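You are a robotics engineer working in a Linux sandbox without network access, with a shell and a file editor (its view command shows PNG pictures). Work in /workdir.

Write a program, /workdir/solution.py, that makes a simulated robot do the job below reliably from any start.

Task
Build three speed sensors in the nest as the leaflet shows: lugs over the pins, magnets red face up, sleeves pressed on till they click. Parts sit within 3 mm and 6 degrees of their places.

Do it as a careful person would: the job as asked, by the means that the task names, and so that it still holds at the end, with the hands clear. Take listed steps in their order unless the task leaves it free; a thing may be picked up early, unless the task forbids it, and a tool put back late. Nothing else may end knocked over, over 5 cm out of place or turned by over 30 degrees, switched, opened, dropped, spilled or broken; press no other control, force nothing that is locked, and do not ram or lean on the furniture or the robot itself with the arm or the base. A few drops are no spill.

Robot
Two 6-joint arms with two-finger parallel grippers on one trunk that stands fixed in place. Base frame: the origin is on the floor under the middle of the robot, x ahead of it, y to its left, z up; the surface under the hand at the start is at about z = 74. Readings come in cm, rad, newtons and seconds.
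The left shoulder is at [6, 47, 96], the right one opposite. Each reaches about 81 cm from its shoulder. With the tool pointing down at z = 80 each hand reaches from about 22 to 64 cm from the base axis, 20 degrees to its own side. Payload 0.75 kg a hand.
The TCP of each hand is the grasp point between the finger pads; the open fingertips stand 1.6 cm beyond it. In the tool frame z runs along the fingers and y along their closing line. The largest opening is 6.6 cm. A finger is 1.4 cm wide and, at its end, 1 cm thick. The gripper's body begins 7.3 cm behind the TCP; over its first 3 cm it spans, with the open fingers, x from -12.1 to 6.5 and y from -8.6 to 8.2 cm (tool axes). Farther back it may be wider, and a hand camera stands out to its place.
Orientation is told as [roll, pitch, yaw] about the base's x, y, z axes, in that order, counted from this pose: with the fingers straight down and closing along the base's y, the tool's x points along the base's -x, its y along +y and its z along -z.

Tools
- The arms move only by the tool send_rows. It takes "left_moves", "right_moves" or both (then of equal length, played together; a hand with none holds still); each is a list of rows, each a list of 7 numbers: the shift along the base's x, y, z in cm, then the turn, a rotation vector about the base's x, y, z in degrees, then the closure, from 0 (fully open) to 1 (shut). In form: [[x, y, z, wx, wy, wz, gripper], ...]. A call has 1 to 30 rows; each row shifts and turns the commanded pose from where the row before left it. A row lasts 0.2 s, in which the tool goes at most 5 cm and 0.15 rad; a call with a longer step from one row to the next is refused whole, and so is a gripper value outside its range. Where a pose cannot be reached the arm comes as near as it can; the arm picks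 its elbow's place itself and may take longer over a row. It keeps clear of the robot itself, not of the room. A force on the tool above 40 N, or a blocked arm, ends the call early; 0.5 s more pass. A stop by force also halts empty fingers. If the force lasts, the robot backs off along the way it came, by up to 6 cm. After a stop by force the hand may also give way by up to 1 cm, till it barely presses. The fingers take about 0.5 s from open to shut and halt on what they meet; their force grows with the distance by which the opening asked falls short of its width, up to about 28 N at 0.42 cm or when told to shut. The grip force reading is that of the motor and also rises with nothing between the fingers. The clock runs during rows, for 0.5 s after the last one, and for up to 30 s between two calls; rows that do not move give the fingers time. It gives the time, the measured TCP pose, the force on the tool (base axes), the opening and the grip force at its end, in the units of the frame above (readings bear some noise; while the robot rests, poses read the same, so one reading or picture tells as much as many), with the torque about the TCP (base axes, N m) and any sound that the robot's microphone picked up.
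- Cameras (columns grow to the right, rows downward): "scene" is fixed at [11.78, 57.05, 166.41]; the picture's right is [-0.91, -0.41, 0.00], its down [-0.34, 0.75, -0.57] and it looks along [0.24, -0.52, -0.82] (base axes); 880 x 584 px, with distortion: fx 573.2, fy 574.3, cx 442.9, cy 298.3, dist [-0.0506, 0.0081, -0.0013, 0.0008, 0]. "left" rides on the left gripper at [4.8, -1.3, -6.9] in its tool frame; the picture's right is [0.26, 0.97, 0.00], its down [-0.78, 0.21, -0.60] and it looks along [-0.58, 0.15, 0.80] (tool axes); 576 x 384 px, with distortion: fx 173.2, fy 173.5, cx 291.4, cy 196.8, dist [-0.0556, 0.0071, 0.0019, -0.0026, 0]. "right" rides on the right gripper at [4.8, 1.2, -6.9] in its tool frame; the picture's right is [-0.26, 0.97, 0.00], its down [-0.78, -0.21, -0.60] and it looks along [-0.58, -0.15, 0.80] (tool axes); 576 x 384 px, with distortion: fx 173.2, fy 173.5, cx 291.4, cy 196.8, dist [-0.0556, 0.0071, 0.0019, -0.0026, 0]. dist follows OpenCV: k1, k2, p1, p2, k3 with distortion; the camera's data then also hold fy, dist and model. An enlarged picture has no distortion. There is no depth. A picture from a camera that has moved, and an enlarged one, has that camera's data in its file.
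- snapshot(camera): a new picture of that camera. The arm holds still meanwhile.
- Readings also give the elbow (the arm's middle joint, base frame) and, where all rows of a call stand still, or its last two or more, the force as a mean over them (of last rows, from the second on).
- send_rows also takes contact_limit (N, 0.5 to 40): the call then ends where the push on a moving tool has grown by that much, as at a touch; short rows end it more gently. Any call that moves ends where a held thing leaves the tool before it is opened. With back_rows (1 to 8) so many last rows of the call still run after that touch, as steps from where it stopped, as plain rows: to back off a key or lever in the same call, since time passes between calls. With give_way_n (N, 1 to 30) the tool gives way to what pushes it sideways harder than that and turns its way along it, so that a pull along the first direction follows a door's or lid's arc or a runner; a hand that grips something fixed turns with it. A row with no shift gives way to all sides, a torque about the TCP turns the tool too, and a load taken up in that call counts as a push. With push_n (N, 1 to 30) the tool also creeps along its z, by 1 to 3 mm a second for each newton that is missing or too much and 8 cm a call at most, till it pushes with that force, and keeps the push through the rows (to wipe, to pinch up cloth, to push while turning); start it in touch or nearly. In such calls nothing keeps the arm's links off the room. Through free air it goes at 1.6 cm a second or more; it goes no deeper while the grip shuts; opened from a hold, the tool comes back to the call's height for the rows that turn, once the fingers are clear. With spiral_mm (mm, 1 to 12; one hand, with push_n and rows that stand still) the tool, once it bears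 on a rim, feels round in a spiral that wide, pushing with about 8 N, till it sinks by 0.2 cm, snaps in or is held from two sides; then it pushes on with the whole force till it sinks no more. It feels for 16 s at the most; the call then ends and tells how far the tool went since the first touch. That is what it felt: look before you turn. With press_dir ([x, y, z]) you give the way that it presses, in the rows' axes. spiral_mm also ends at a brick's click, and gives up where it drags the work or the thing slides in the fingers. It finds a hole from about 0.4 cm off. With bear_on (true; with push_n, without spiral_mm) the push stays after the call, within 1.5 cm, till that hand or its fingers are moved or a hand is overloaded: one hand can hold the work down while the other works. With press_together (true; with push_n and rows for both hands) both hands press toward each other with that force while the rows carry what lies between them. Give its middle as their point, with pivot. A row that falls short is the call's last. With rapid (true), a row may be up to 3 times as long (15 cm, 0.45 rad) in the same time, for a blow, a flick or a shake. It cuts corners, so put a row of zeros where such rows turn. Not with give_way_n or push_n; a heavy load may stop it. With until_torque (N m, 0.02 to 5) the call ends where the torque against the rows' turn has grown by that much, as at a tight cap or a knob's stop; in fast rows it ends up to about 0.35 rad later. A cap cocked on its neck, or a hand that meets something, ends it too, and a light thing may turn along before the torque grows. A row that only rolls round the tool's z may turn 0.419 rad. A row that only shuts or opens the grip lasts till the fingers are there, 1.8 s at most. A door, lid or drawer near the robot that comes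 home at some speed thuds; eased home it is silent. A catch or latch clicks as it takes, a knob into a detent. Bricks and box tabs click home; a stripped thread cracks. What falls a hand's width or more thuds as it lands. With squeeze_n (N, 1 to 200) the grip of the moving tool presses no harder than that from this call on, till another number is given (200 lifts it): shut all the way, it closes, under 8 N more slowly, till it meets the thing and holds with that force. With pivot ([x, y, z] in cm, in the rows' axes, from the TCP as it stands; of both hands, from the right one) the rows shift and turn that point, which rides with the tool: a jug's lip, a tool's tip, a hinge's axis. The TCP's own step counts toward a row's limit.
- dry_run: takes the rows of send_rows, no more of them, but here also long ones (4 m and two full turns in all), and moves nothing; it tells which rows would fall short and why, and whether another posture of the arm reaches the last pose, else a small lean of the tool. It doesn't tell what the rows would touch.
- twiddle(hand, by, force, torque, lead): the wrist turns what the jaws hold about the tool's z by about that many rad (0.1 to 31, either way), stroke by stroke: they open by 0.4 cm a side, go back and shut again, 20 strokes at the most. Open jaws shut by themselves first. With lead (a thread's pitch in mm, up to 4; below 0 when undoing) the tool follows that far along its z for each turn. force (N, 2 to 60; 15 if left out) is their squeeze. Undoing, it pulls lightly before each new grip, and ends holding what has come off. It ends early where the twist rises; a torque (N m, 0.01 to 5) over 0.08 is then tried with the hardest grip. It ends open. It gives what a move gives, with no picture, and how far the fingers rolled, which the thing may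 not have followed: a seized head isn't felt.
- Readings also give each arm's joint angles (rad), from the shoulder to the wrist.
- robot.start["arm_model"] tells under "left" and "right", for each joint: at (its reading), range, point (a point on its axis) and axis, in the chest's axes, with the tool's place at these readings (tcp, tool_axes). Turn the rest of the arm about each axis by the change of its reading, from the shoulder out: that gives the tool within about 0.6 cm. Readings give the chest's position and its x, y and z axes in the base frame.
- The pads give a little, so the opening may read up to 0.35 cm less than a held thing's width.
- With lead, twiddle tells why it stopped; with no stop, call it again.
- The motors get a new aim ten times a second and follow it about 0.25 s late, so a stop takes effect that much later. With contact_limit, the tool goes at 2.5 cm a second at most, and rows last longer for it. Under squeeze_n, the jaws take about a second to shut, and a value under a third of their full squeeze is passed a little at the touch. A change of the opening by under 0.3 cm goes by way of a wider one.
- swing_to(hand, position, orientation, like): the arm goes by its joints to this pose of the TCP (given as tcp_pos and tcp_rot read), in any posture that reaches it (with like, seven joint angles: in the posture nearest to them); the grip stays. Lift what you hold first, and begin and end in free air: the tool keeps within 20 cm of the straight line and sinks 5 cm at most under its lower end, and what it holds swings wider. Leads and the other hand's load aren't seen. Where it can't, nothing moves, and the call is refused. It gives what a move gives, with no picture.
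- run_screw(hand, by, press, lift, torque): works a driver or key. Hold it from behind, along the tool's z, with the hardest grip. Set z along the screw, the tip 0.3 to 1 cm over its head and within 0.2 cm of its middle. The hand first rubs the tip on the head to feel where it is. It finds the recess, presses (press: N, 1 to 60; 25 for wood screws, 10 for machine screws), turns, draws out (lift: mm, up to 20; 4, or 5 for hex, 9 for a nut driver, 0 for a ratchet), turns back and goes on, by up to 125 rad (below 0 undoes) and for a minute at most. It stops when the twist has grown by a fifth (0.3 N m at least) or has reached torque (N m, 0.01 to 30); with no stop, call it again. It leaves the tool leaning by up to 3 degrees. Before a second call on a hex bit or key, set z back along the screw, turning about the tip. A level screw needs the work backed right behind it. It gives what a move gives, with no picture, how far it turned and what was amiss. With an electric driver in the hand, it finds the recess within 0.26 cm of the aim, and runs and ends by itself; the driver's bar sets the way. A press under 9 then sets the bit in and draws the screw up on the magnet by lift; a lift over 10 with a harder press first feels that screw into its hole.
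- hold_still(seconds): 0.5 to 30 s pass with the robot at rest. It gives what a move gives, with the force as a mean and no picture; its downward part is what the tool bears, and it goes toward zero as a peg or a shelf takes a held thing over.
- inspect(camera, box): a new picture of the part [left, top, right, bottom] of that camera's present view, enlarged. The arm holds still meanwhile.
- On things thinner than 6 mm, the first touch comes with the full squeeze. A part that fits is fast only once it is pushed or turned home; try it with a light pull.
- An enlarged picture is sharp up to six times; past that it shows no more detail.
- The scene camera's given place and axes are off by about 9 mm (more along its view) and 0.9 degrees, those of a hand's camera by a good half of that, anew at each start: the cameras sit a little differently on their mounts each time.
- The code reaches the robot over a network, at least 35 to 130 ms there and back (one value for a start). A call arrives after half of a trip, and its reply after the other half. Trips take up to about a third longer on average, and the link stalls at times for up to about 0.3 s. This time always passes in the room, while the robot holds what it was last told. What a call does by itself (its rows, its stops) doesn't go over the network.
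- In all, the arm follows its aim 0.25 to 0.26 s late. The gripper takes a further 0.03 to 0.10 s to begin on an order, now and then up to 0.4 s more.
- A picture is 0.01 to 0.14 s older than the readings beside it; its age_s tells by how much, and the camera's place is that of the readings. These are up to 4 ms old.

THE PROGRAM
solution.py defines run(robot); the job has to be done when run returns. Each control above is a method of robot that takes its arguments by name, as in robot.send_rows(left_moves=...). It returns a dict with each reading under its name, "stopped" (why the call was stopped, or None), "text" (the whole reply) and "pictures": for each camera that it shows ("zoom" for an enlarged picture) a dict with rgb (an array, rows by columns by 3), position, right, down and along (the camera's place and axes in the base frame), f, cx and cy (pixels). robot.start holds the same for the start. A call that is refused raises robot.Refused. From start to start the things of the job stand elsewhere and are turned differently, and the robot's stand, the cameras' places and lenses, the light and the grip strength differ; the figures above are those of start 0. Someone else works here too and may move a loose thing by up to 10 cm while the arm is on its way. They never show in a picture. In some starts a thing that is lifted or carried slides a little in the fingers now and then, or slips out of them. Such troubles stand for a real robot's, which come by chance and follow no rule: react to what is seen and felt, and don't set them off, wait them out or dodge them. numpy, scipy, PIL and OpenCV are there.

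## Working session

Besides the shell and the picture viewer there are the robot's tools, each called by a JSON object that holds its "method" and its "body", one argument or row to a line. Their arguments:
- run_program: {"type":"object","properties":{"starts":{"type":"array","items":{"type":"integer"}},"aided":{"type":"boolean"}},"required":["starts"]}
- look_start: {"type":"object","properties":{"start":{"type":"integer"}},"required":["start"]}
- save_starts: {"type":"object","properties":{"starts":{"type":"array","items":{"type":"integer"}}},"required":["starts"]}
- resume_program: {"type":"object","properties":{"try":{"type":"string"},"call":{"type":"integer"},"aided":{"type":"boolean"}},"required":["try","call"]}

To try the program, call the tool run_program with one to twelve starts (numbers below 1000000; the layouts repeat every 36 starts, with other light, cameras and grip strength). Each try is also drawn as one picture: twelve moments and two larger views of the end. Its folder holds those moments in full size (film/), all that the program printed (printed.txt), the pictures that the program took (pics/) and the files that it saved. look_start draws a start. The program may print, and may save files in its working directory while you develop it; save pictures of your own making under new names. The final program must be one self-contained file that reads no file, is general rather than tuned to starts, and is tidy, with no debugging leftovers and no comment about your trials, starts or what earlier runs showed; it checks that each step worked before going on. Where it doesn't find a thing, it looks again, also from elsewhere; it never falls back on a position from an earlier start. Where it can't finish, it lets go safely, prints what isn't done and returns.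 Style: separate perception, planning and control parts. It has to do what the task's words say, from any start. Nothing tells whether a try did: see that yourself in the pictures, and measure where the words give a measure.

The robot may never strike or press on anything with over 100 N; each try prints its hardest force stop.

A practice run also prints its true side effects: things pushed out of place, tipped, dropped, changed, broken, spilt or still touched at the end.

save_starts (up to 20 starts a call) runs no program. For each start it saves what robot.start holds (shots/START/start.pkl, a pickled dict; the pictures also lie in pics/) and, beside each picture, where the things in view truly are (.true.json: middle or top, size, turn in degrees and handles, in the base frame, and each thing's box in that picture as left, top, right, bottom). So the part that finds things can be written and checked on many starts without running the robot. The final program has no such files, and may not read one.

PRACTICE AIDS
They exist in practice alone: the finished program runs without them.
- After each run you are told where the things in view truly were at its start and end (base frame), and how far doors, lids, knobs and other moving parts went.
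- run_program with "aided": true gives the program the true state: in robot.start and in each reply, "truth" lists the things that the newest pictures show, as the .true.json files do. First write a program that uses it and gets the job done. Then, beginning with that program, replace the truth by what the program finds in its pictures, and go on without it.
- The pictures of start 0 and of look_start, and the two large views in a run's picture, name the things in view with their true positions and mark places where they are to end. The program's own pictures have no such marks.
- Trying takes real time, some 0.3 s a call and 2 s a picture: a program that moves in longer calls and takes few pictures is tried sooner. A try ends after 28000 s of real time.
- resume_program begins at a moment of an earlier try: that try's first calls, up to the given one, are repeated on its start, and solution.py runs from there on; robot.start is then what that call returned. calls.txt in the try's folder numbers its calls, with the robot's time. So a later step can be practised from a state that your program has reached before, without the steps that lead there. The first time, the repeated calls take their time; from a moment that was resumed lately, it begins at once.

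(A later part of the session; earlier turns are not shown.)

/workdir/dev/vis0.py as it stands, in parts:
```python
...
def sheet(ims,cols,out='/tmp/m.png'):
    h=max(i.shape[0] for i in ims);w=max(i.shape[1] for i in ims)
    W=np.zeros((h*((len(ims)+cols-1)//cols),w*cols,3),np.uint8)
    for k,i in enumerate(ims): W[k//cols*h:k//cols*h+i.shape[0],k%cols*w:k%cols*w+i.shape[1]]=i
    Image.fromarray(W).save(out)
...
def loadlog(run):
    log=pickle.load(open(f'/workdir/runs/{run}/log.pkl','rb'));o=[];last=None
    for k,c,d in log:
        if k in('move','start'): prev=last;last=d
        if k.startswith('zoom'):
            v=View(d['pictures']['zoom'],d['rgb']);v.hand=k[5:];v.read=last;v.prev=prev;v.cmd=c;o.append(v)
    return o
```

```bash
cd /workdir; head -75 $(ls -d runs/* | tail -1)/printed.txt
```

```text
j5   0.0   0.0   0.0   0.0   0.0   1.0 |   0.1   0.1   0.9  -0.0  -1.0   0.1 | [-0.29 -2.4  -1.45  0.02 -0.04  0.02]
j5   0.0   0.0   0.0   0.0   0.0   2.0 |   2.6   2.1  -0.8  -6.0   0.6  13.7 | [-0.4  -1.19  0.17 -0.04  0.45  0.02]
j5   0.0   0.0   0.0   0.0   0.0   3.0 |   2.7   2.1  -0.1  -6.1  -0.2  13.8 | [-0.29 -1.06  0.12  0.01  0.37  0.01]
j5   0.0   0.0   0.0   0.0   0.0   4.0 |   2.8   2.6   2.1  -6.2  -1.8  14.0 | [ 0.01 -0.3   1.88  0.07  1.43  0.01]
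j5   0.0   0.0   0.0   0.0   0.0   5.0 |   3.0   2.9   1.9  -6.2  -1.9  14.2 | [-0.7  -0.42  1.76 -0.12  1.39  0.01]
j5   0.0   0.0   0.0   0.0   0.0   6.0 |   3.1   2.8   2.4  -6.3  -2.4  14.3 | [-0.2  -0.61  1.4   0.03  1.18  0.04]
j5   0.0   0.0   0.0   0.0   0.0   7.0 |   3.2   3.1   2.2  -6.0  -2.5  13.2 | [-0.76 -0.34  1.52 -0.15  1.18  0.02]
j5   0.0   0.0   0.0   0.0   0.0   8.0 |   3.2   3.2   2.3  -6.0  -2.7  13.2 | [-0.4  -0.72  1.14 -0.03  1.03  0.03]
j5   0.0   0.0   0.0   0.0   0.0   9.0 |   3.1   4.5   0.1  -4.9   0.3  12.5 | [ 0.12 -0.6   0.7   0.1   0.63  0.03]
j5   0.0   0.0   0.0   0.0   0.0  10.0 |   3.4   4.3   1.2  -4.9  -0.6  12.8 | [ 0.3  -0.01  1.29  0.16  0.87  0.03]
j5   0.0   0.0   0.0   0.0   0.0  11.0 |   3.5   4.1   1.8  -5.0  -1.0  12.9 | [-0.02 -1.    0.28  0.04  0.48  0.01]
j5   0.0   0.0   0.0   0.0   0.0  12.0 |   3.4   5.2   0.9  -3.1   2.9  16.5 | [ 0.4   0.41  2.54 -0.06  1.54 -0.12]
j5   0.0   0.0   0.0   0.0   0.0  13.0 |   3.4   5.2   0.9  -3.1   2.9  16.5 | [ 0.61  0.43  3.13  0.02  1.98 -0.1 ]
j5   0.0   0.0   0.0   0.0   0.0  14.0 |   3.3   5.4   0.3  -3.1   3.4  16.4 | [ 0.54  0.28  3.16  0.08  2.04 -0.07]
j5   0.0   0.0   0.0   0.0   0.0  15.0 |   3.3   5.8  -0.5  -3.1   3.7  16.4 | [ 0.11  0.76  3.03 -0.09  1.78 -0.09]
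j5   0.0   0.0   0.0   0.0   0.0  16.0 |   3.3   5.8  -0.5  -3.1   3.7  16.4 | [ 0.39  0.55  2.55 -0.01  1.5  -0.09]
j5   0.0   0.0   0.0   0.0   0.0  17.0 |   2.8   5.6  -0.1  -2.3   1.7  21.3 | [-0.08 -1.13 -0.68 -0.1   0.1  -0.07]
j5   0.0   0.0   0.0   0.0   0.0  18.0 |   2.8   5.7   0.1  -2.3   1.4  21.3 | [ 0.24 -1.44 -0.81  0.    0.11 -0.05]
j5   0.0   0.0   0.0   0.0   0.0  19.0 |   2.8   5.5   1.2  -2.3   0.5  21.3 | [ 0.46 -1.16 -0.49  0.1   0.26 -0.05]
j5   0.0   0.0   0.0   0.0   0.0  20.0 |   2.8   5.7   1.5  -2.3  -0.0  21.3 | [ 0.15 -1.24 -0.52 -0.05  0.24 -0.06]
j5   0.0   0.0   0.0   0.0   0.0  21.0 |   2.5   6.9  -0.7  -2.5   0.9  22.1 | [ 0.12 -1.93 -2.   -0.02 -0.6  -0.03]
j5   0.0   0.0   0.0   0.0   0.0  22.0 |   2.7   8.1  -2.3  -2.7   3.4  22.3 | [-0.12 -1.77 -1.93 -0.09 -0.6  -0.05]
j5   0.0   0.0   0.0   0.0   0.0  23.0 |   2.7   8.2  -1.7  -3.3   2.8  28.6 | [ 0.62 -0.76  0.3   0.1   0.56 -0.05]
j5   0.0   0.0   0.0   0.0   0.0  24.0 |   2.7   8.3  -1.6  -3.3   2.5  28.6 | [-0.1  -0.6   0.2  -0.09  0.43 -0.06]
j5   0.0   0.0   0.0   0.0   0.0  25.0 |   2.7   8.2  -0.4  -3.3   1.4  28.6 | [-0.04 -0.72  0.07 -0.07  0.38 -0.04]
j5   0.0   0.0   0.0   0.0   0.0  26.0 |   2.7   8.2  -0.4  -3.3   1.4  28.6 | [-0.12 -0.35  0.2  -0.1   0.4  -0.05]
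j5   0.0   0.0   0.0   0.0   0.0  27.0 |   2.7   8.3  -0.2  -3.3   1.1  28.6 | [-0.09 -0.76 -0.05 -0.13  0.34 -0.06]
j5   0.0   0.0   0.0   0.0   0.0  28.0 |   3.2   7.5   1.9  -9.6  -0.3  40.4 | [-0.41 -0.1   1.15 -0.16  0.86 -0.01]
j5   0.0   0.0   0.0   0.0   0.0  29.0 |   3.1   7.6   2.1  -7.8  -0.5  41.2 | [-0.45 -0.85  0.76 -0.2   0.91 -0.02]
j5   0.0   0.0   0.0   0.0   0.0  30.0 |   2.9   7.7   2.2  -7.1  -0.8  38.7 | [-0.13 -1.75 -1.76 -0.13 -0.5  -0.04]
j5   0.0   0.0   0.0   0.0   0.0  31.0 |   3.0   7.6   2.8  -7.2  -1.2  38.8 | [-0.02 -1.16 -1.12 -0.11 -0.26 -0.08]
j5   0.0   0.0   0.0   0.0   0.0  32.0 |   3.2   8.2   2.3  -7.2  -0.3  39.0 | [-0.07 -0.8   0.5  -0.06  0.76 -0.  ]
j5   0.0   0.0   0.0   0.0   0.0  33.0 |   3.2   8.2   2.3  -7.2  -0.3  39.0 | [-0.04 -0.67  0.55 -0.13  0.73 -0.07]
j5   0.0   0.0   0.0   0.0   0.0  34.0 |   3.5   8.7   1.9  -8.9  -1.4  48.9 | [ 0.18 -0.84  0.57 -0.04  0.77 -0.07]
j0   0.4   0.0   0.0   0.0   0.0  34.0 |   3.5   8.7   1.9  -8.9  -1.4  48.9 | [-0.55 -0.48  0.66 -0.23  0.69 -0.06]
j0   0.8   0.0   0.0   0.0   0.0  34.0 |   3.6   9.6   0.5  -9.0   0.2  49.1 | [ 0.17 -0.27  1.17 -0.02  0.98 -0.06]
j0   1.2   0.0   0.0   0.0   0.0  34.0 |   3.4  10.2  -0.7  -8.3   1.8  46.6 | [-0.36 -0.42  0.85 -0.17  0.82 -0.04]
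j0   1.6   0.0   0.0   0.0   0.0  34.0 |   3.4  10.1  -0.2  -7.7   1.4  48.1 | [ 0.02 -0.68 -0.71 -0.02 -0.24 -0.05]
j0   2.0   0.0   0.0   0.0   0.0  34.0 |   3.5  10.1   0.5  -7.7   0.7  48.3 | [-0.66 -0.68 -0.71 -0.22 -0.24 -0.02]
j0   2.4   0.0   0.0   0.0   0.0  34.0 |   4.9   9.4   1.5  -7.2   0.5  50.3 | [-0.29 -1.28 -0.74 -0.07 -0.01 -0.01]
j0   2.8   0.0   0.0   0.0   0.0  34.0 |   5.2   9.4   1.7  -7.3   0.2  50.6 | [-0.38 -0.21  1.02 -0.12  0.82 -0.01]
j0   3.2   0.0   0.0   0.0   0.0  34.0 |   5.3   9.7   1.3  -7.4   0.4  50.8 | [-0.16 -0.08  0.81 -0.07  0.62 -0.  ]
j0   3.6   0.0   0.0   0.0   0.0  34.0 |   5.3   9.7   1.3  -7.4   0.4  50.8 | [-0.42 -0.34  0.73 -0.14  0.64 -0.02]
j0   4.0   0.0   0.0   0.0   0.0  34.0 |   6.5  10.6  -0.0  -7.8   0.7  52.2 | [ 0.01  0.05  1.59 -0.01  1.12 -0.04]
j0   4.4   0.0   0.0   0.0   0.0  34.0 |   6.7  10.8  -0.4  -7.8   0.9  52.3 | [-0.04  0.18  1.95  0.    1.33 -0.01]
j0   4.8   0.0   0.0   0.0   0.0  34.0 |   6.6  10.4   0.1  -3.8   0.9  45.1 | [ 0.25  0.33  1.81 -0.04  1.1  -0.04]
j0   5.2   0.0   0.0   0.0   0.0  34.0 |   6.9  10.3   0.1  -3.9   0.9  45.5 | [ 0.02  0.32  1.64 -0.02  1.01  0.  ]
j0   5.6   0.0   0.0   0.0   0.0  34.0 |   7.1  10.6  -0.3  -3.9   1.1  45.7 | [-0.04  0.21  1.73 -0.08  1.12 -0.01]
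j0   6.0   0.0   0.0   0.0   0.0  34.0 |   7.1  10.6  -0.3  -3.9   1.1  45.7 | [ 0.27  0.6   1.94  0.04  1.15 -0.  ]
j0   6.4   0.0   0.0   0.0   0.0  34.0 |   7.2  10.8  -0.7  -4.0   1.2  45.8 | [-0.3  -0.24  1.17 -0.19  0.88 -0.03]
j0   6.8   0.0   0.0   0.0   0.0  34.0 |   8.0  11.0  -0.3  -3.6  -0.4  44.5 | [-0.57 -0.6  -0.27 -0.19 -0.01 -0.02]
j0   7.2   0.0   0.0   0.0   0.0  34.0 |   8.0  11.0  -0.3  -3.6  -0.4  44.5 | [ 0.48  0.75  1.89  0.1   1.04 -0.03]
j0   7.6   0.0   0.0   0.0   0.0  34.0 |   8.8  11.2  -0.5  -3.8  -0.3  45.3 | [-0.16  0.8   2.39 -0.13  1.36 -0.07]
j0   8.0   0.0   0.0   0.0   0.0  34.0 |   8.9  11.4  -0.9  -3.8  -0.2  45.5 | [ 0.    0.31  2.13 -0.04  1.38 -0.03]
j0   8.4   0.0   0.0   0.0   0.0  34.0 |   9.1  11.7  -1.3  -3.9   0.0  45.6 | [-0.06  0.14  2.03 -0.08  1.36 -0.03]
j0   8.8   0.0   0.0   0.0   0.0  34.0 |   9.5  11.0  -1.2  -4.0   0.6  46.1 | [ 0.28  0.36  1.9   0.03  1.17 -0.04]
j0   9.2   0.0   0.0   0.0   0.0  34.0 |  10.3  11.3  -2.1  -3.9   1.1  45.9 | [ 0.04  0.35  2.14 -0.03  1.33 -0.04]
j0   9.6   0.0   0.0   0.0   0.0  34.0 |  10.4  11.5  -2.4  -4.0   1.3  46.0 | [-0.44  0.12  1.89 -0.16  1.24 -0.  ]
j0  10.0   0.0   0.0   0.0   0.0  34.0 |  10.3  12.8  -3.0  -4.0   0.5  45.9 | [-0.34 -0.18  1.66 -0.12  1.17 -0.01]
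j0  10.4   0.0   0.0   0.0   0.0  34.0 |  11.3  13.0  -3.3  -4.3   0.6  47.1 | [-0.59  0.24  2.07 -0.22  1.31 -0.05]
w5  10.4   0.0   0.0   0.0   0.0  35.0 |  13.5  13.2  -3.9  -8.0   1.1  49.4 | [-0.52  0.76  2.81 -0.09  1.6   0.  ]
w5  10.4   0.0   0.0   0.0   0.0  36.0 |  14.2  13.2  -4.0  -8.3   3.1  50.2 | [-0.42  1.    3.35 -0.05  1.92  0.01]
w5  10.4   0.0   0.0   0.0   0.0  37.0 |  14.3  13.8  -5.4  -8.3   3.9  50.4 | [-0.79  0.15  1.76 -0.17  1.07  0.04]
w5  10.4   0.0   0.0   0.0   0.0  38.0 |  15.1  14.1  -5.5  -8.5   3.8  51.2 | [-0.43  0.65  2.5  -0.03  1.43  0.03]
w5  10.4   0.0   0.0   0.0   0.0  39.0 |  14.9  13.0  -3.7  -8.4   1.0  51.0 | [-0.17  0.29  1.5  -0.01  0.81  0.01]
w5  10.4   0.0   0.0   0.0   0.0  40.0 |  15.5  13.3  -3.6  -9.8  -0.4  52.4 | [ 0.41 -0.79 -0.93  0.2  -0.6   0.06]
w5  10.4   0.0   0.0   0.0   0.0  41.0 |  15.2  13.4  -3.3  -7.7   0.3  59.5 | [-0.23 -0.52  0.31 -0.07  0.41  0.  ]
w5  10.4   0.0   0.0   0.0   0.0  42.0 |  15.4  14.5  -5.3  -6.0   5.2  60.7 | [-0.2  -0.81 -0.77 -0.15 -0.06 -0.04]
w5  10.4   0.0   0.0   0.0   0.0  43.0 |  15.8  14.9  -5.6  -8.5   5.1  62.5 | [ 0.15 -0.22  0.9  -0.03  0.63  0.  ]
w5  10.4   0.0   0.0   0.0   0.0  44.0 |  15.1  15.1  -6.0  -5.9   5.3  60.4 | [ 0.17  0.1   1.45 -0.02  0.84 -0.02]
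w5  10.4   0.0   0.0   0.0   0.0  45.0 |  15.1  15.3  -5.9  -5.9   5.0  60.4 | [-0.35  0.26  1.31 -0.16  0.66 -0.01]
w5  10.4   0.0   0.0   0.0   0.0  46.0 |  15.1  15.3  -5.9  -5.9   5.0  60.4 | [ 0.18  0.29  1.19 -0.06  0.61 -0.06]
w5  10.4   0.0   0.0   0.0   0.0  47.0 |  15.1  15.4  -5.7  -5.9   4.8  60.4 | [-0.02  0.72  1.51 -0.11  0.71 -0.06]
w5  10.4   0.0   0.0   0.0   0.0  48.0 |  15.3  16.0  -6.8  -5.9   7.2  60.5 | [-0.02  1.55  3.84 -0.08  2.09 -0.04]
w5  10.4   0.0   0.0   0.0   0.0  49.0 |  15.3  16.3  -7.7  -6.0   7.8  60.6 | [ 0.31  0.73  2.87  0.06  1.7  -0.  ]
```

```bash
cd /workdir; ls; ls dev src runs; cat src/a_geom.py
```

```text
dev
mont.py
pics
runs
shots
solution.py
src
start0
dev:
a1.py
a2.py
a3.py
a4.py
a5.py
base0.py
cal1.pkl
cal2.pkl
cal3_12.pkl
cal3_16.pkl
cal3_5.pkl
kin.py
n1.py
n2.py
n3.py
n4.py
n5.py
nestD.pkl
util.py
vis0.py

runs:
002_start0
003_start4
004_start0
005_start0
005_start10
005_start13
006_start0
007_start12
007_start16
007_start5
008_start0

src:
a_geom.py
import itertools

import cv2
import numpy as np
from scipy.spatial.transform import Rotation

# ======================================================================================
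# GEOMETRY: poses are 4 x 4 matrices, lengths cm, angles rad
# ======================================================================================

EX, EY, UP = np.eye(3)
DEG = np.pi / 180


def unit(v):
    v = np.asarray(v, float)
    return v / (np.linalg.norm(v, axis=-1, keepdims=True) + 1e-12)


def norm(v):
    return float(np.linalg.norm(v))


def rot(vector):
    return cv2.Rodrigues(np.asarray(vector, float))[0]


def rotvec(R):
    return Rotation.from_matrix(R).as_rotvec()


def pose(R=None, p=(0, 0, 0)):
    T = np.eye(4)
    T[:3, 3] = p
    if R is not None:
        T[:3, :3] = R
    return T


def inv(T):
    return pose(T[:3, :3].T, -T[:3, :3].T @ T[:3, 3])


def apply(T, points):
    return np.asarray(points, float) @ T[:3, :3].T + T[:3, 3]


def shifted(T, shift):
    return pose(T[:3, :3], T[:3, 3] + shift)


def turned(T, vector, about):
    R = rot(vector)
    return pose(R @ T[:3, :3], about + R @ (T[:3, 3] - about))


def between(a, b):
    """Rotation vector of the shortest turn that takes direction a to direction b."""
    axis = np.cross(unit(a), unit(b))
    if norm(axis) < 1e-9:
        axis = np.cross(a, EX if abs(unit(a)[0]) < 0.9 else EY) * 1e-9
    return axis / norm(axis) * np.arctan2(norm(axis), unit(a) @ unit(b))


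def angle(a, b):
    return float(np.arccos(np.clip(unit(a) @ unit(b), -1, 1)))


def wrap(a):
    return (a + np.pi) % (2 * np.pi) - np.pi


def heading(v):
    return float(np.arctan2(v[1], v[0]))


def direction(azimuth):
    return np.array([np.cos(azimuth), np.sin(azimuth), 0.0])


def difference(A, B):
    """Shift and turn (six numbers, outer axes) that take pose B to pose A."""
    return np.r_[A[:3, 3] - B[:3, 3], rotvec(A[:3, :3] @ B[:3, :3].T)]


def nudged(T, step):
    return pose(rot(step[3:]) @ T[:3, :3], T[:3, 3] + step[:3])


def blend(A, B, share):
    return nudged(A, difference(B, A) * share)
```

```bash
cd /workdir; cat dev/kin.py dev/base0.py dev/util.py
```

```text
from util import *
from base0 import *
FL=np.array([[0,0,1],[0,1,0],[-1,0,0.]])
def chain(q,sg):
    "internal convention: q0 yaw about +z, q3,q5 roll about +x"
    P=[];A=[]
    p=np.array([6,47.*sg,96]);R=rv([0,0,q[0]]);P.append(p);A.append(R[:,2])
    R=R@rv([0,q[1],0]);P.append(p);A.append(R[:,1]);p=p+R@[6,0,30]
    R=R@rv([0,q[2]-np.pi/2+np.pi/2*0,0])@rv([0,0,0]);P.append(p);A.append(R[:,1]);p=p+R@[30,0,0]
    R=R@rv([q[3],0,0]);P.append(p);A.append(R[:,0])
    R=R@rv([0,q[4],0]);P.append(p);A.append(R[:,1])
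    R=R@rv([q[5],0,0]);P.append(p);A.append(R[:,0])
    return p+R@[20,0,0],R@FL,np.array(P),np.array(A)
def conv(j,sg): 
    q=np.delete(j,2).astype(float);q[[0,3,5]]*=-sg;return q
def jac(q,sg):
    p,R,P,A=chain(q,sg);return np.r_[np.cross(A,p-P).T,A.T]
def ik(p,R,q,sg):
    q=q.copy()
    for i in range(20):
        a,b,_,_=chain(q,sg);e=np.r_[p-a,Rot.from_matrix(R@b.T).as_rotvec()]
        q+=np.linalg.solve(jac(q,sg),e)
        if np.abs(e).max()<1e-7:break
    return q
import numpy as np, time, pickle
from scipy.spatial.transform import Rotation as Rot
R0=np.diag([-1.,1,-1])
def rot_of(r): return Rot.from_euler('xyz',r).as_matrix()@R0
def rv(v): return Rot.from_rotvec(v).as_matrix()
def tool(az,lean=0,roll=0):
    return rv([0,0,np.radians(az)])@rv([0,-np.radians(lean),0])@rv([np.radians(roll),0,0])@R0
class B:
    def __init__(s,robot):
        s.robot=robot;s.r=robot.start;s.log=[]
        s.cmd={h:(np.array(s.r[h+'_tcp_pos']),rot_of(s.r[h+'_tcp_rot'])) for h in('left','right')}
        s.g={'left':0.,'right':0.}
        s.rec('start',s.r)
    def rec(s,kind,r):
        d={a:b for a,b in r.items() if a not in('pictures','text')}
        d['pictures']={c:{a:(b if a!='rgb' else b.shape) for a,b in p.items()} for c,p in r['pictures'].items()}
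        s.log.append((kind,dict(s.cmd),d))
    def go(s,step=4.,astep=.13,hold=0,**T):
        n=1
        for h,(p,R) in T.items():
            n=max(n,np.linalg.norm(p-s.cmd[h][0])/step,Rot.from_matrix(R@s.cmd[h][1].T).magnitude()/astep)
        n=int(np.ceil(n));rows={}
        for h,(p,R) in T.items():
            rows[h+'_moves']=[list((p-s.cmd[h][0])/n)+list(np.degrees(Rot.from_matrix(R@s.cmd[h][1].T).as_rotvec())/n)+[s.g[h]]]*n+[[0]*6+[s.g[h]]]*hold
            s.cmd[h]=(np.array(p,float),R)
        for i in range(0,n+hold,30):
            s.r=s.robot.send_rows(**{k:v[i:i+30] for k,v in rows.items()})
        if s.r['stopped']: print(s.r['stopped'])
        s.rec('move',s.r);return s.r
    def snap(s,c):
        r=s.robot.snapshot(camera=c);s.rec('snap',r);s.log[-1][2]['rgb']=r['pictures'][c]['rgb'];return r
    def zoom(s,c,box):
        r=s.robot.inspect(camera=c,box=box);s.rec('zoom_'+c,r);s.log[-1][2]['rgb']=r['pictures']['zoom']['rgb'];return r
    def save(s): pickle.dump(s.log,open('log.pkl','wb'))
import json,pickle,numpy as np,cv2
from scipy.spatial.transform import Rotation as Rot
from scipy.optimize import least_squares
np.set_printoptions(precision=3,suppress=True,linewidth=170)
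def camR(p): 
    R=np.array([p['right'],p['down'],p['along']]).T
    u,s,v=np.linalg.svd(R);return u@v
def K_(p): return np.array([[p['f'],0,p['cx']],[0,p.get('fy',p['f']),p['cy']],[0,0,1.]])
def proj(p,X,R=None,t=None):
    R=camR(p) if R is None else R; t=np.array(p['position']) if t is None else t
    Y=(np.atleast_2d(X)-t)@R
    return cv2.projectPoints(Y.astype(float),np.zeros(3),np.zeros(3),K_(p),np.array(p.get('dist',np.zeros(5)),float))[0][:,0]
def truecam(p,things):
    X=[];U=[]
    h,w=p['rgb'].shape[:2]
    for t in things:
        if 'box' in t and 'board' not in t['name'] and 'head' not in t['name']:
            b=t['box']
            if b[0]>0 and b[1]>0 and b[2]<w-1 and b[3]<h-1:
                X.append(t['centre']);U.append([(b[0]+b[2])/2,(b[1]+b[3])/2])
    X=np.array(X);U=np.array(U);R0=camR(p);t0=np.array(p['position'])
    if len(X)<4: return None
    f=lambda x:np.r_[(proj(p,X,Rot.from_rotvec(x[:3]).as_matrix()@R0,t0+x[3:])-U).ravel(),x[3:]*0.3]
    s=least_squares(f,np.zeros(6),loss='soft_l1',f_scale=0.7)
    return Rot.from_rotvec(s.x[:3]).as_matrix()@R0,t0+s.x[3:],s.x,np.median(np.abs(s.fun)),len(X)
```

```bash
cd /workdir; cat dev/vis0.py dev/n1.py
```

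```text
import sys;sys.path.insert(0,'/workdir/src')
from a_geom import *
from PIL import Image
import pickle,json
from scipy.optimize import least_squares
np.set_printoptions(precision=3,suppress=True,linewidth=170)

def circle(r,z,c=(0,0),n=48,a0=0,a1=2*np.pi):
    a=a0+(np.arange(n)+.5)/n*(a1-a0)
    return np.c_[c[0]+r*np.cos(a),c[1]+r*np.sin(a),np.full(n,z),-np.sin(a),np.cos(a),np.zeros(n)]
def line(a,b,n):
    a,b=np.array(a,float),np.array(b,float);s=((np.arange(n)+.5)/n)[:,None]
    return np.c_[a+s*(b-a),np.tile(unit(b-a),(n,1))]
def rrect(hx,hy,r,z,c=(0,0),nx=6,ny=6,nc=2):
    o=[]
    for s in(1,-1):
        o.append(line([c[0]+s*hx,c[1]-hy+r,z],[c[0]+s*hx,c[1]+hy-r,z],ny))
        o.append(line([c[0]-hx+r,c[1]+s*hy,z],[c[0]+hx-r,c[1]+s*hy,z],nx))
    if nc:
      for k,(sx,sy) in enumerate(((1,1),(-1,1),(-1,-1),(1,-1))):
        o.append(circle(r,z,(c[0]+sx*(hx-r),c[1]+sy*(hy-r)),nc,k*np.pi/2,(k+1)*np.pi/2))
    return np.vstack(o)
def drop(R,r,d,z,n=36):
    b=np.arccos((R-r)/d);a=np.pi-b
    o=[circle(R,z,(0,0),n,-a,a),circle(r,z,(-d,0),n//3,a,2*np.pi-a)]
    for s in(1,-1):
        e=direction(s*a);o.append(line(R*e+[0,0,z],r*e+[-d,0,z],n//4))
    return np.vstack(o)
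def sides(eye,r,z0,z1,c=(0,0),n=8):
    d=eye[:2]-c;a=heading(d);b=np.arccos(min(r/(norm(d)+1e-9),1));o=[]
    for s in(1,-1):
        p=np.r_[c,0]+r*direction(a+s*b);o.append(line(p+[0,0,z0],p+[0,0,z1],n))
    return np.vstack(o)
def sd_tube(P,r,z0,z1,ri=0,c=(0,0)):
    q=np.hypot(P[...,0]-c[0],P[...,1]-c[1]);d=np.maximum(q-r,np.maximum(z0-P[...,2],P[...,2]-z1))
    return np.maximum(d,ri-q) if ri else d
def sd_box(P,hx,hy,r,z0,z1,c=(0,0)):
    x=np.abs(P[...,0]-c[0])-hx+r;y=np.abs(P[...,1]-c[1])-hy+r
    d=np.hypot(np.maximum(x,0),np.maximum(y,0))+np.minimum(np.maximum(x,y),0)-r
    return np.maximum(d,np.maximum(z0-P[...,2],P[...,2]-z1))
def sd_drop(P,R,r,d,z0,z1):
    x=-P[...,0];y=np.abs(P[...,1]);b=(R-r)/d;a=np.sqrt(1-b*b);k=a*x-b*y
    s=np.where(k<0,np.hypot(x,y)-R,np.where(k>a*d,np.hypot(x-d,y)-r,a*y+b*x-R))
    return np.maximum(s,np.maximum(z0-P[...,2],P[...,2]-z1))
STEPS=np.cumsum(np.r_[np.linspace(.05,.2,24),np.full(24,.25)])
def visible(X,eye,sd):
    P=X[:,None]+unit(eye-X)[:,None]*STEPS[None,:,None]
    return sd(P).min(1)>-.02
class View:
    def __init__(s,p,rgb=None):
        s.rgb=p['rgb'] if rgb is None else rgb
        s.f=np.array([p['f'],p.get('fy',p['f'])]);s.c=np.array([p['cx'],p['cy']]);s.dist=p.get('dist')
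        u,_,v=np.linalg.svd(np.array([p['right'],p['down'],p['along']]).T);s.T=pose(u@v,p['position'])
        s.img=cv2.GaussianBlur(s.rgb.astype(np.float32),(0,0),.7);s.h,s.w=s.rgb.shape[:2]
    def project(s,Y):
        x=Y[...,:2]/np.maximum(Y[...,2:],.3)
        if s.dist is not None:
            k1,k2,p1,p2=s.dist[:4];a,b=x[...,0],x[...,1];r=np.minimum(a*a+b*b,6)
            x=x*(1+k1*r+k2*r*r)[...,None]+np.stack([2*p1*a*b+p2*(r+2*a*a),p1*(r+2*b*b)+2*p2*a*b],-1)
        return x*s.f+s.c
    def curve(s,T,E):
        Y=apply(T,E[:,:3]);u=s.project(Y);t=unit(s.project(Y+.01*E[:,3:]@T[:3,:3].T)-u)
        return Y,u,np.c_[-t[:,1],t[:,0]]
    def edges(s,u,n,reach):
        o=np.arange(-reach-1.5,reach+1.6,.5,dtype=np.float32);prof=0
        for side in(-1,0,1):
            P=(u[:,None]+n[:,None]*o[None,:,None]+side*np.c_[n[:,1],-n[:,0]][:,None]).astype(np.float32)
            prof=prof+cv2.remap(s.img,P[...,0],P[...,1],cv2.INTER_CUBIC,borderMode=cv2.BORDER_REPLICATE)/3
        g=np.linalg.norm(prof[:,2:]-prof[:,:-2],axis=2);o=o[1:-1]
        pk=(g[:,1:-1]>=g[:,2:])&(g[:,1:-1]>g[:,:-2])
        sc=pk*np.minimum(g[:,1:-1],25)*np.exp(-.5*(o[1:-1]/(.6*reach))**2)
        i=sc.argmax(1)+1;k=np.arange(len(u));a,b,c=g[k,i-1],g[k,i],g[k,i+1]
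        return o[i]+.25*np.clip((a-c)/(a-2*b+c-1e-6),-1,1),b*(sc.max(1)>0)
    def inside(s,u,m=3): return (u[:,0]>m)&(u[:,0]<s.w-1-m)&(u[:,1]>m)&(u[:,1]<s.h-1-m)
    def field(s,k):
        im=cv2.resize(s.img,None,fx=1/k,fy=1/k,interpolation=cv2.INTER_AREA) if k>1 else s.img
        gx,gy=cv2.Sobel(im,-1,1,0)/8,cv2.Sobel(im,-1,0,1)/8
        a,b,m=(gx*gx-gy*gy).sum(2),(2*gx*gy).sum(2),(gx*gx+gy*gy).sum(2)
        return cv2.GaussianBlur(np.dstack([a,b])/(m+5**2)[...,None],(0,0),.8)
def slide(v,T,E,px,k,F=None):
    Y,u,n=v.curve(T,E);F=v.field(k) if F is None else F;r=int(px/k)
    m=v.inside(u,-px);u=u[m];n=n[m]
    P=cv2.copyMakeBorder(F,2*r+3,2*r+3,2*r+3,2*r+3,cv2.BORDER_CONSTANT);S=0
    for (x,y),a in zip(np.round((u+.5)/k-.5).astype(int)+r+3,np.c_[n[:,0]**2-n[:,1]**2,2*n[:,0]*n[:,1]].astype(np.float32)):
        S=S+P[y:y+2*r+1,x:x+2*r+1]@a
    y,x=np.unravel_index(S.argmax(),S.shape);d=(np.array([x,y])-r)*k
    c=Y[m].mean(0);c2=np.r_[c[:2]/c[2]+d/v.f,1]
    return turned(T,between(c,c2),np.zeros(3)),S.max()/len(u)
def refine(v,T,model,reaches,sig=(1,.1)):
    T0=T
    for reach in reaches:
        eye=inv(T)[:3,3];E,sd=model(eye);idx=np.flatnonzero(visible(E[:,:3],eye,sd))
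        Y,u,n=v.curve(T,E[idx]);m=v.inside(u)&(Y[:,2]>1);idx,Y,u,n=idx[m],Y[m],u[m],n[m]
        d,g=v.edges(u,n,reach);tgt=u+n*d[:,None];w0=np.clip((g-2)/10,0,1)
        for it in range(4):
            Y=apply(T,E[idx,:3]);r=((tgt-v.project(Y))*n).sum(1)
            a=np.c_[n*v.f,-(n*v.f*Y[:,:2]).sum(1)/Y[:,2]]/Y[:,2:]
            J=np.c_[a,np.cross(Y-T[:3,3],a)];c=max(reach*(.6,.4,.3,.3)[it],.7)
            w=w0/(1+(r/c)**2)**2;L=np.diag(1/np.repeat(sig,3)**2)
            T=nudged(T,np.linalg.solve(J.T*w@J+L,J.T@(w*r)+L@difference(T0,T)))
    return T,dict(idx=idx,tgt=tgt,n=n,w=w0,r=r,u=u,score=np.mean((np.abs(r)<1)*(g>4)))
def draw(v,T,model,k=1):
    eye=inv(T)[:3,3];E,sd=model(eye);E=E[visible(E[:,:3],eye,sd)]
    im=cv2.resize((255*(v.rgb/255.)**.7).astype(np.uint8),None,fx=k,fy=k,interpolation=cv2.INTER_CUBIC)
    for u in v.project(apply(T,E[:,:3])):
        if np.abs(u).max()<1e4: cv2.circle(im,tuple(np.round(((u+.5)*k-.5)*16).astype(int)),14,(255,255,0),-1,cv2.LINE_AA,4)
    return im
def sheet(ims,cols,out='/tmp/m.png'):
    h=max(i.shape[0] for i in ims);w=max(i.shape[1] for i in ims)
    W=np.zeros((h*((len(ims)+cols-1)//cols),w*cols,3),np.uint8)
    for k,i in enumerate(ims): W[k//cols*h:k//cols*h+i.shape[0],k%cols*w:k%cols*w+i.shape[1]]=i
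    Image.fromarray(W).save(out)
def bundle(views,Ts,mk,D,free,reach=2,rounds=3,sig=(1,.1)):
    for rd in range(rounds):
        M=[]
        for i,v in enumerate(views):
            Ts[i],m=refine(v,Ts[i],mk(D),[reach,reach],sig);M.append(m)
        def res(x):
            d=dict(D,**dict(zip(free,x)));o=[];md=mk(d)
            for i,(v,m) in enumerate(zip(views,M)):
                T=Ts[i];Y=apply(T,md(inv(T)[:3,3])[0][m['idx'],:3]);n=m['n']
                r=((m['tgt']-v.project(Y))*n).sum(1);w=np.sqrt(m['w'])/(1+(m['r']/(.45*reach))**2)
                a=np.c_[n*v.f,-(n*v.f*Y[:,:2]).sum(1)/Y[:,2]]/Y[:,2:];J=np.c_[a,np.cross(Y-T[:3,3],a)]*w[:,None];r=r*w
                o.append(r-J@np.linalg.solve(J.T@J+np.diag(1/np.repeat(sig,3)**2),J.T@r))
            return np.r_[np.concatenate(o),(x-x0)*3]
        x0=np.array([D[k] for k in free],float);s=least_squares(res,x0,diff_step=None,max_nfev=6);D=dict(D,**dict(zip(free,s.x)))
    sd=np.sqrt(np.diag(np.linalg.inv(s.jac.T@s.jac)))*.3
    print(' '.join(f'{k}={D[k]:.3f}({e:.3f})' for k,e in zip(free,sd)));print('scores',np.round([m['score'] for m in M],2),'rms',np.std(s.fun))
    return D,M
def loadlog(run):
    log=pickle.load(open(f'/workdir/runs/{run}/log.pkl','rb'));o=[];last=None
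    for k,c,d in log:
        if k in('move','start'): prev=last;last=d
        if k.startswith('zoom'):
            v=View(d['pictures']['zoom'],d['rgb']);v.hand=k[5:];v.read=last;v.prev=prev;v.cmd=c;o.append(v)
    return o
from vis0 import *
ND=dict(hx=5.,hy=11.2,r=.6,px=.7,phx=.84,phy=1.05,pr=.3,sp=7.5,sx=4.,sy=10.2,sr=.42,sz=0.03,pin=2.2,pinr=.24,pinh=.85,tipr=.17,ihx=.7,ihy=.9,iz=.15,H=2.5,bx=5.5,by=11.7,bz=1.8,br=.8)
def nest(D):
    d=type('D',(),D)
    st=[rrect(d.hx,d.hy,d.r,0,(-d.px,0),24,50,3)]
    for y in(-d.sp,0,d.sp):
        st+=[rrect(d.phx,d.phy,d.pr,0,(0,y),6,8,1),rrect(d.ihx,d.ihy,.2,-d.iz,(0,y),5,6,0),circle(d.tipr,d.pinh,(-d.pin,y),10)]
    for sx in(1,-1):
        for sy in(1,-1): st.append(circle(d.sr,d.sz,(sx*d.sx-d.px,sy*d.sy),12))
    st+=[rrect(d.bx,d.by,d.br,-d.bz,(-d.px,0),12,24,0)]
    st=np.vstack(st)
    def sd(P):
        Q=P.copy();Q[...,1]-=np.clip(np.round(Q[...,1]/d.sp),-1,1)*d.sp
        a=np.maximum(sd_box(P,d.hx,d.hy,d.r,-3,0,(-d.px,0)),-sd_box(Q,d.ihx+np.clip(1+Q[...,2]/d.iz,0,1)*(d.phx-d.ihx),d.ihy+np.clip(1+Q[...,2]/d.iz,0,1)*(d.phy-d.ihy),.2,-2,1))
        return np.minimum(a,sd_tube(Q,d.pinr,0,d.pinh-.07,0,(-d.pin,0)))
    return lambda eye:(np.vstack([st]+[sides(eye,d.pinr,.05,d.pinh-.1,(-d.pin,y),4) for y in(-d.sp,0,d.sp)]),sd)
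def findnest(v,T,md,px=40):
    best=None;F=v.field(4)
    for a in(-5,-2.5,0,2.5,5):
        T1=turned(T,unit(T[:3,3])*a*DEG,T[:3,3]);eye=inv(T1)[:3,3];E,sd=md(eye);E=E[visible(E[:,:3],eye,sd)]
        T1,s=slide(v,T1,E,px,4,F);T1,m=refine(v,T1,md,[12,8,5,3,2])
        if best is None or m['score']>best[1]['score']: best=(T1,m)
    return best
if __name__=='__main__':
    V=loadlog('006_start0');V=V[:22]+V[35:57]
    N=pose(None,[41.1,2,76.5]);Ts=[];ok=[]
    for v in V:
        T,m=findnest(v,inv(v.T)@N,nest(ND));Ts.append(T);ok.append(m['score'])
    print(np.round(ok,2))
    sheet([draw(v,T,nest(ND)) for v,T in list(zip(V,Ts))[::5]],3)
    V2=[v for v,s in zip(V,ok) if s>.3];T2=[v for v,s in zip(Ts,ok) if s>.3]
    D,M=bundle(V2,T2,nest,ND,[k for k in ND if k not in('sp','H','br')],3)
    D,M=bundle(V2,T2,nest,D,[k for k in ND if k not in('sp','H','br')],1.5)
    sheet([draw(v,T,nest(D)) for v,T in list(zip(V2,T2))[::5]],3)
    pickle.dump(D,open('nestD.pkl','wb'))
```

View /workdir/start0/pics/000_scene.png

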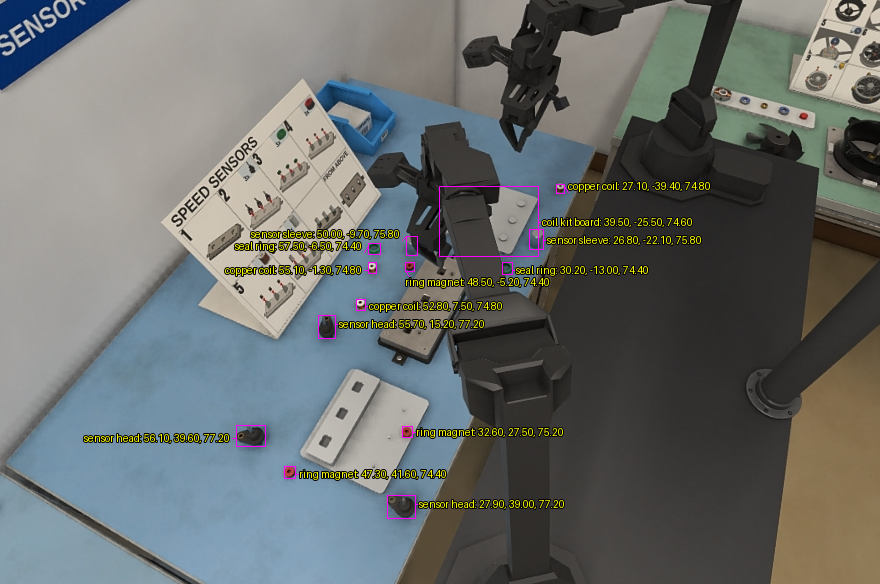

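```bash
cd /workdir/dev; export OMP_NUM_THREADS=1; cat > p1.py <<'E'
from vis0 import *
V=loadlog('006_start0')
print(len(V))
sheet([v.rgb for v in V[27:35]+V[66:70]],3,'/tmp/m.png')
sheet([v.rgb for v in V[22:27]+V[70:74]],3,'/tmp/m2.png')
for i in [22,27,28,31,66,70]: print(i,V[i].f,V[i].c)
E
python3 p1.py; ls ../runs/003_start4/pics; cat ../shots/4/pics/*scene*.true.json | head -c 2500
```

```text
74
22 [502.7 502.7] [284.2 261.7]
27 [656.5 656.5] [281.8 412.6]
28 [550.2 550.2] [304.1 412. ]
31 [866.7 866.7] [283.4 413. ]
66 [838. 838.] [205.9 416.6]
70 [911.4 911.4] [234.5 440.7]
000_left.json
000_left.png
000_right.json
000_right.png
000_scene.json
000_scene.png
001_zoom.json
001_zoom.png
002_zoom.json
002_zoom.png
003_zoom.json
003_zoom.png
004_zoom.json
004_zoom.png
005_zoom.json
005_zoom.png
006_zoom.json
006_zoom.png
007_zoom.json
007_zoom.png
008_zoom.json
008_zoom.png
009_zoom.json
009_zoom.png
010_zoom.json
010_zoom.png
011_zoom.json
011_zoom.png
012_zoom.json
012_zoom.png
013_zoom.json
013_zoom.png
{"time_s": 0.0, "things": [{"name": "sensor head", "centre": [48.5, 34.0, 77.2], "size": [3.0, 4.6, 6.5], "yaw": 166.0, "tilt": 0, "foot_top_z": [74.0, 80.5], "box": [408, 90, 423, 123]}, {"name": "seal ring", "centre": [36.1, -27.7, 75.2], "size": [2.7, 2.7, 0.8], "yaw": 50.0, "tilt": 0, "foot_top_z": [74.8, 75.6], "box": [439, 333, 460, 351]}, {"name": "ring magnet", "centre": [40.4, 6.7, 74.4], "size": [1.7, 1.7, 0.8], "yaw": -53.0, "tilt": 0, "foot_top_z": [74.0, 74.8], "box": [407, 193, 417, 203]}, {"name": "copper coil", "centre": [54.2, -18.8, 74.8], "size": [1.7, 1.7, 1.6], "yaw": 103.0, "tilt": 0, "foot_top_z": [74.0, 75.6], "box": [546, 267, 559, 283]}, {"name": "sensor head", "centre": [34.8, 2.7, 74.9], "size": [3.0, 4.6, 6.5], "yaw": -164.0, "tilt":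 107, "foot_top_z": [71.9, 77.9], "box": [367, 200, 406, 227]}, {"name": "seal ring", "centre": [45.1, -27.1, 75.2], "size": [2.7, 2.7, 0.8], "yaw": -16.0, "tilt": 0, "foot_top_z": [74.8, 75.6], "box": [503, 315, 524, 334]}, {"name": "ring magnet", "centre": [32.1, -10.0, 74.4], "size": [1.7, 1.7, 0.8], "yaw": -11.0, "tilt": 0, "foot_top_z": [74.0, 74.8], "box": [381, 264, 393, 275]}, {"name": "copper coil", "centre": [59.1, -22.6, 74.8], "size": [1.7, 1.7, 1.6], "yaw": -79.0, "tilt": 0, "foot_top_z": [74.0, 75.6], "box": [588, 276, 602, 292]}, {"name": "sensor head", "centre": [30.8, 12.0, 77.2], "size": [3.0, 4.6, 6.5], "yaw": 177.0, "tilt": 0, "foot_top_z": [74.0, 80.5], "box": [339, 161, 358, 198]}, {"name": "seal ring", "centre": [57.2, -35.8, 74.4], "size": [2.7, 2.7, 0.8], "yaw": -66.0, "tilt": 0, "foot_top_z": [74.0, 74.8], "box": [616, 345, 639, 364]}, {"name": "ring magnet", "centre": [33.8, 28.8, 74.4], "size": [1.7, 1.7, 0.8], "yaw": 153.0, "tilt": 0, "foot_top_z": [74.0, 74.8], "box": [342, 137, 351, 146]}, {"name": "copper coil", "centre": [40.3, -51.6, 74.8], "size": [1.7, 1.7, 1.6], "yaw": 98.0, "tilt": 0, "foot_top_z": [74.0, 75.6], "box": [547, 480, 565, 501]}, {"name": "sensor sleeve", "centre": [34.1, -20.3, 75.8], "size": [2.5, 2.5, 3.6], "yaw": 106.0, "tilt": 0, "foot_top_z": [74.0, 77.5], "box": [409, 289, 428, 321]}, {"name": "sensor sleeve", "centre": [61.2, -41.8, 75.8], "size": [2.5, 2.5, 3.6], "yaw": -25.0, "tilt": 0, "foot_top_z": [74.0, 77.5], "box": [669, 357, 696, 391]}, {"name": "sensor sleeve", "centre": [47.4, -48.7, 75.8], "size": [2.5, 2.5, 3.6], "yaw": -31.0, "tilt": 0, "foot_top_z": [74.0, 77.5], "box": [592, 428, 619, 465]}, {"name": "coil kit board", "centre"
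```

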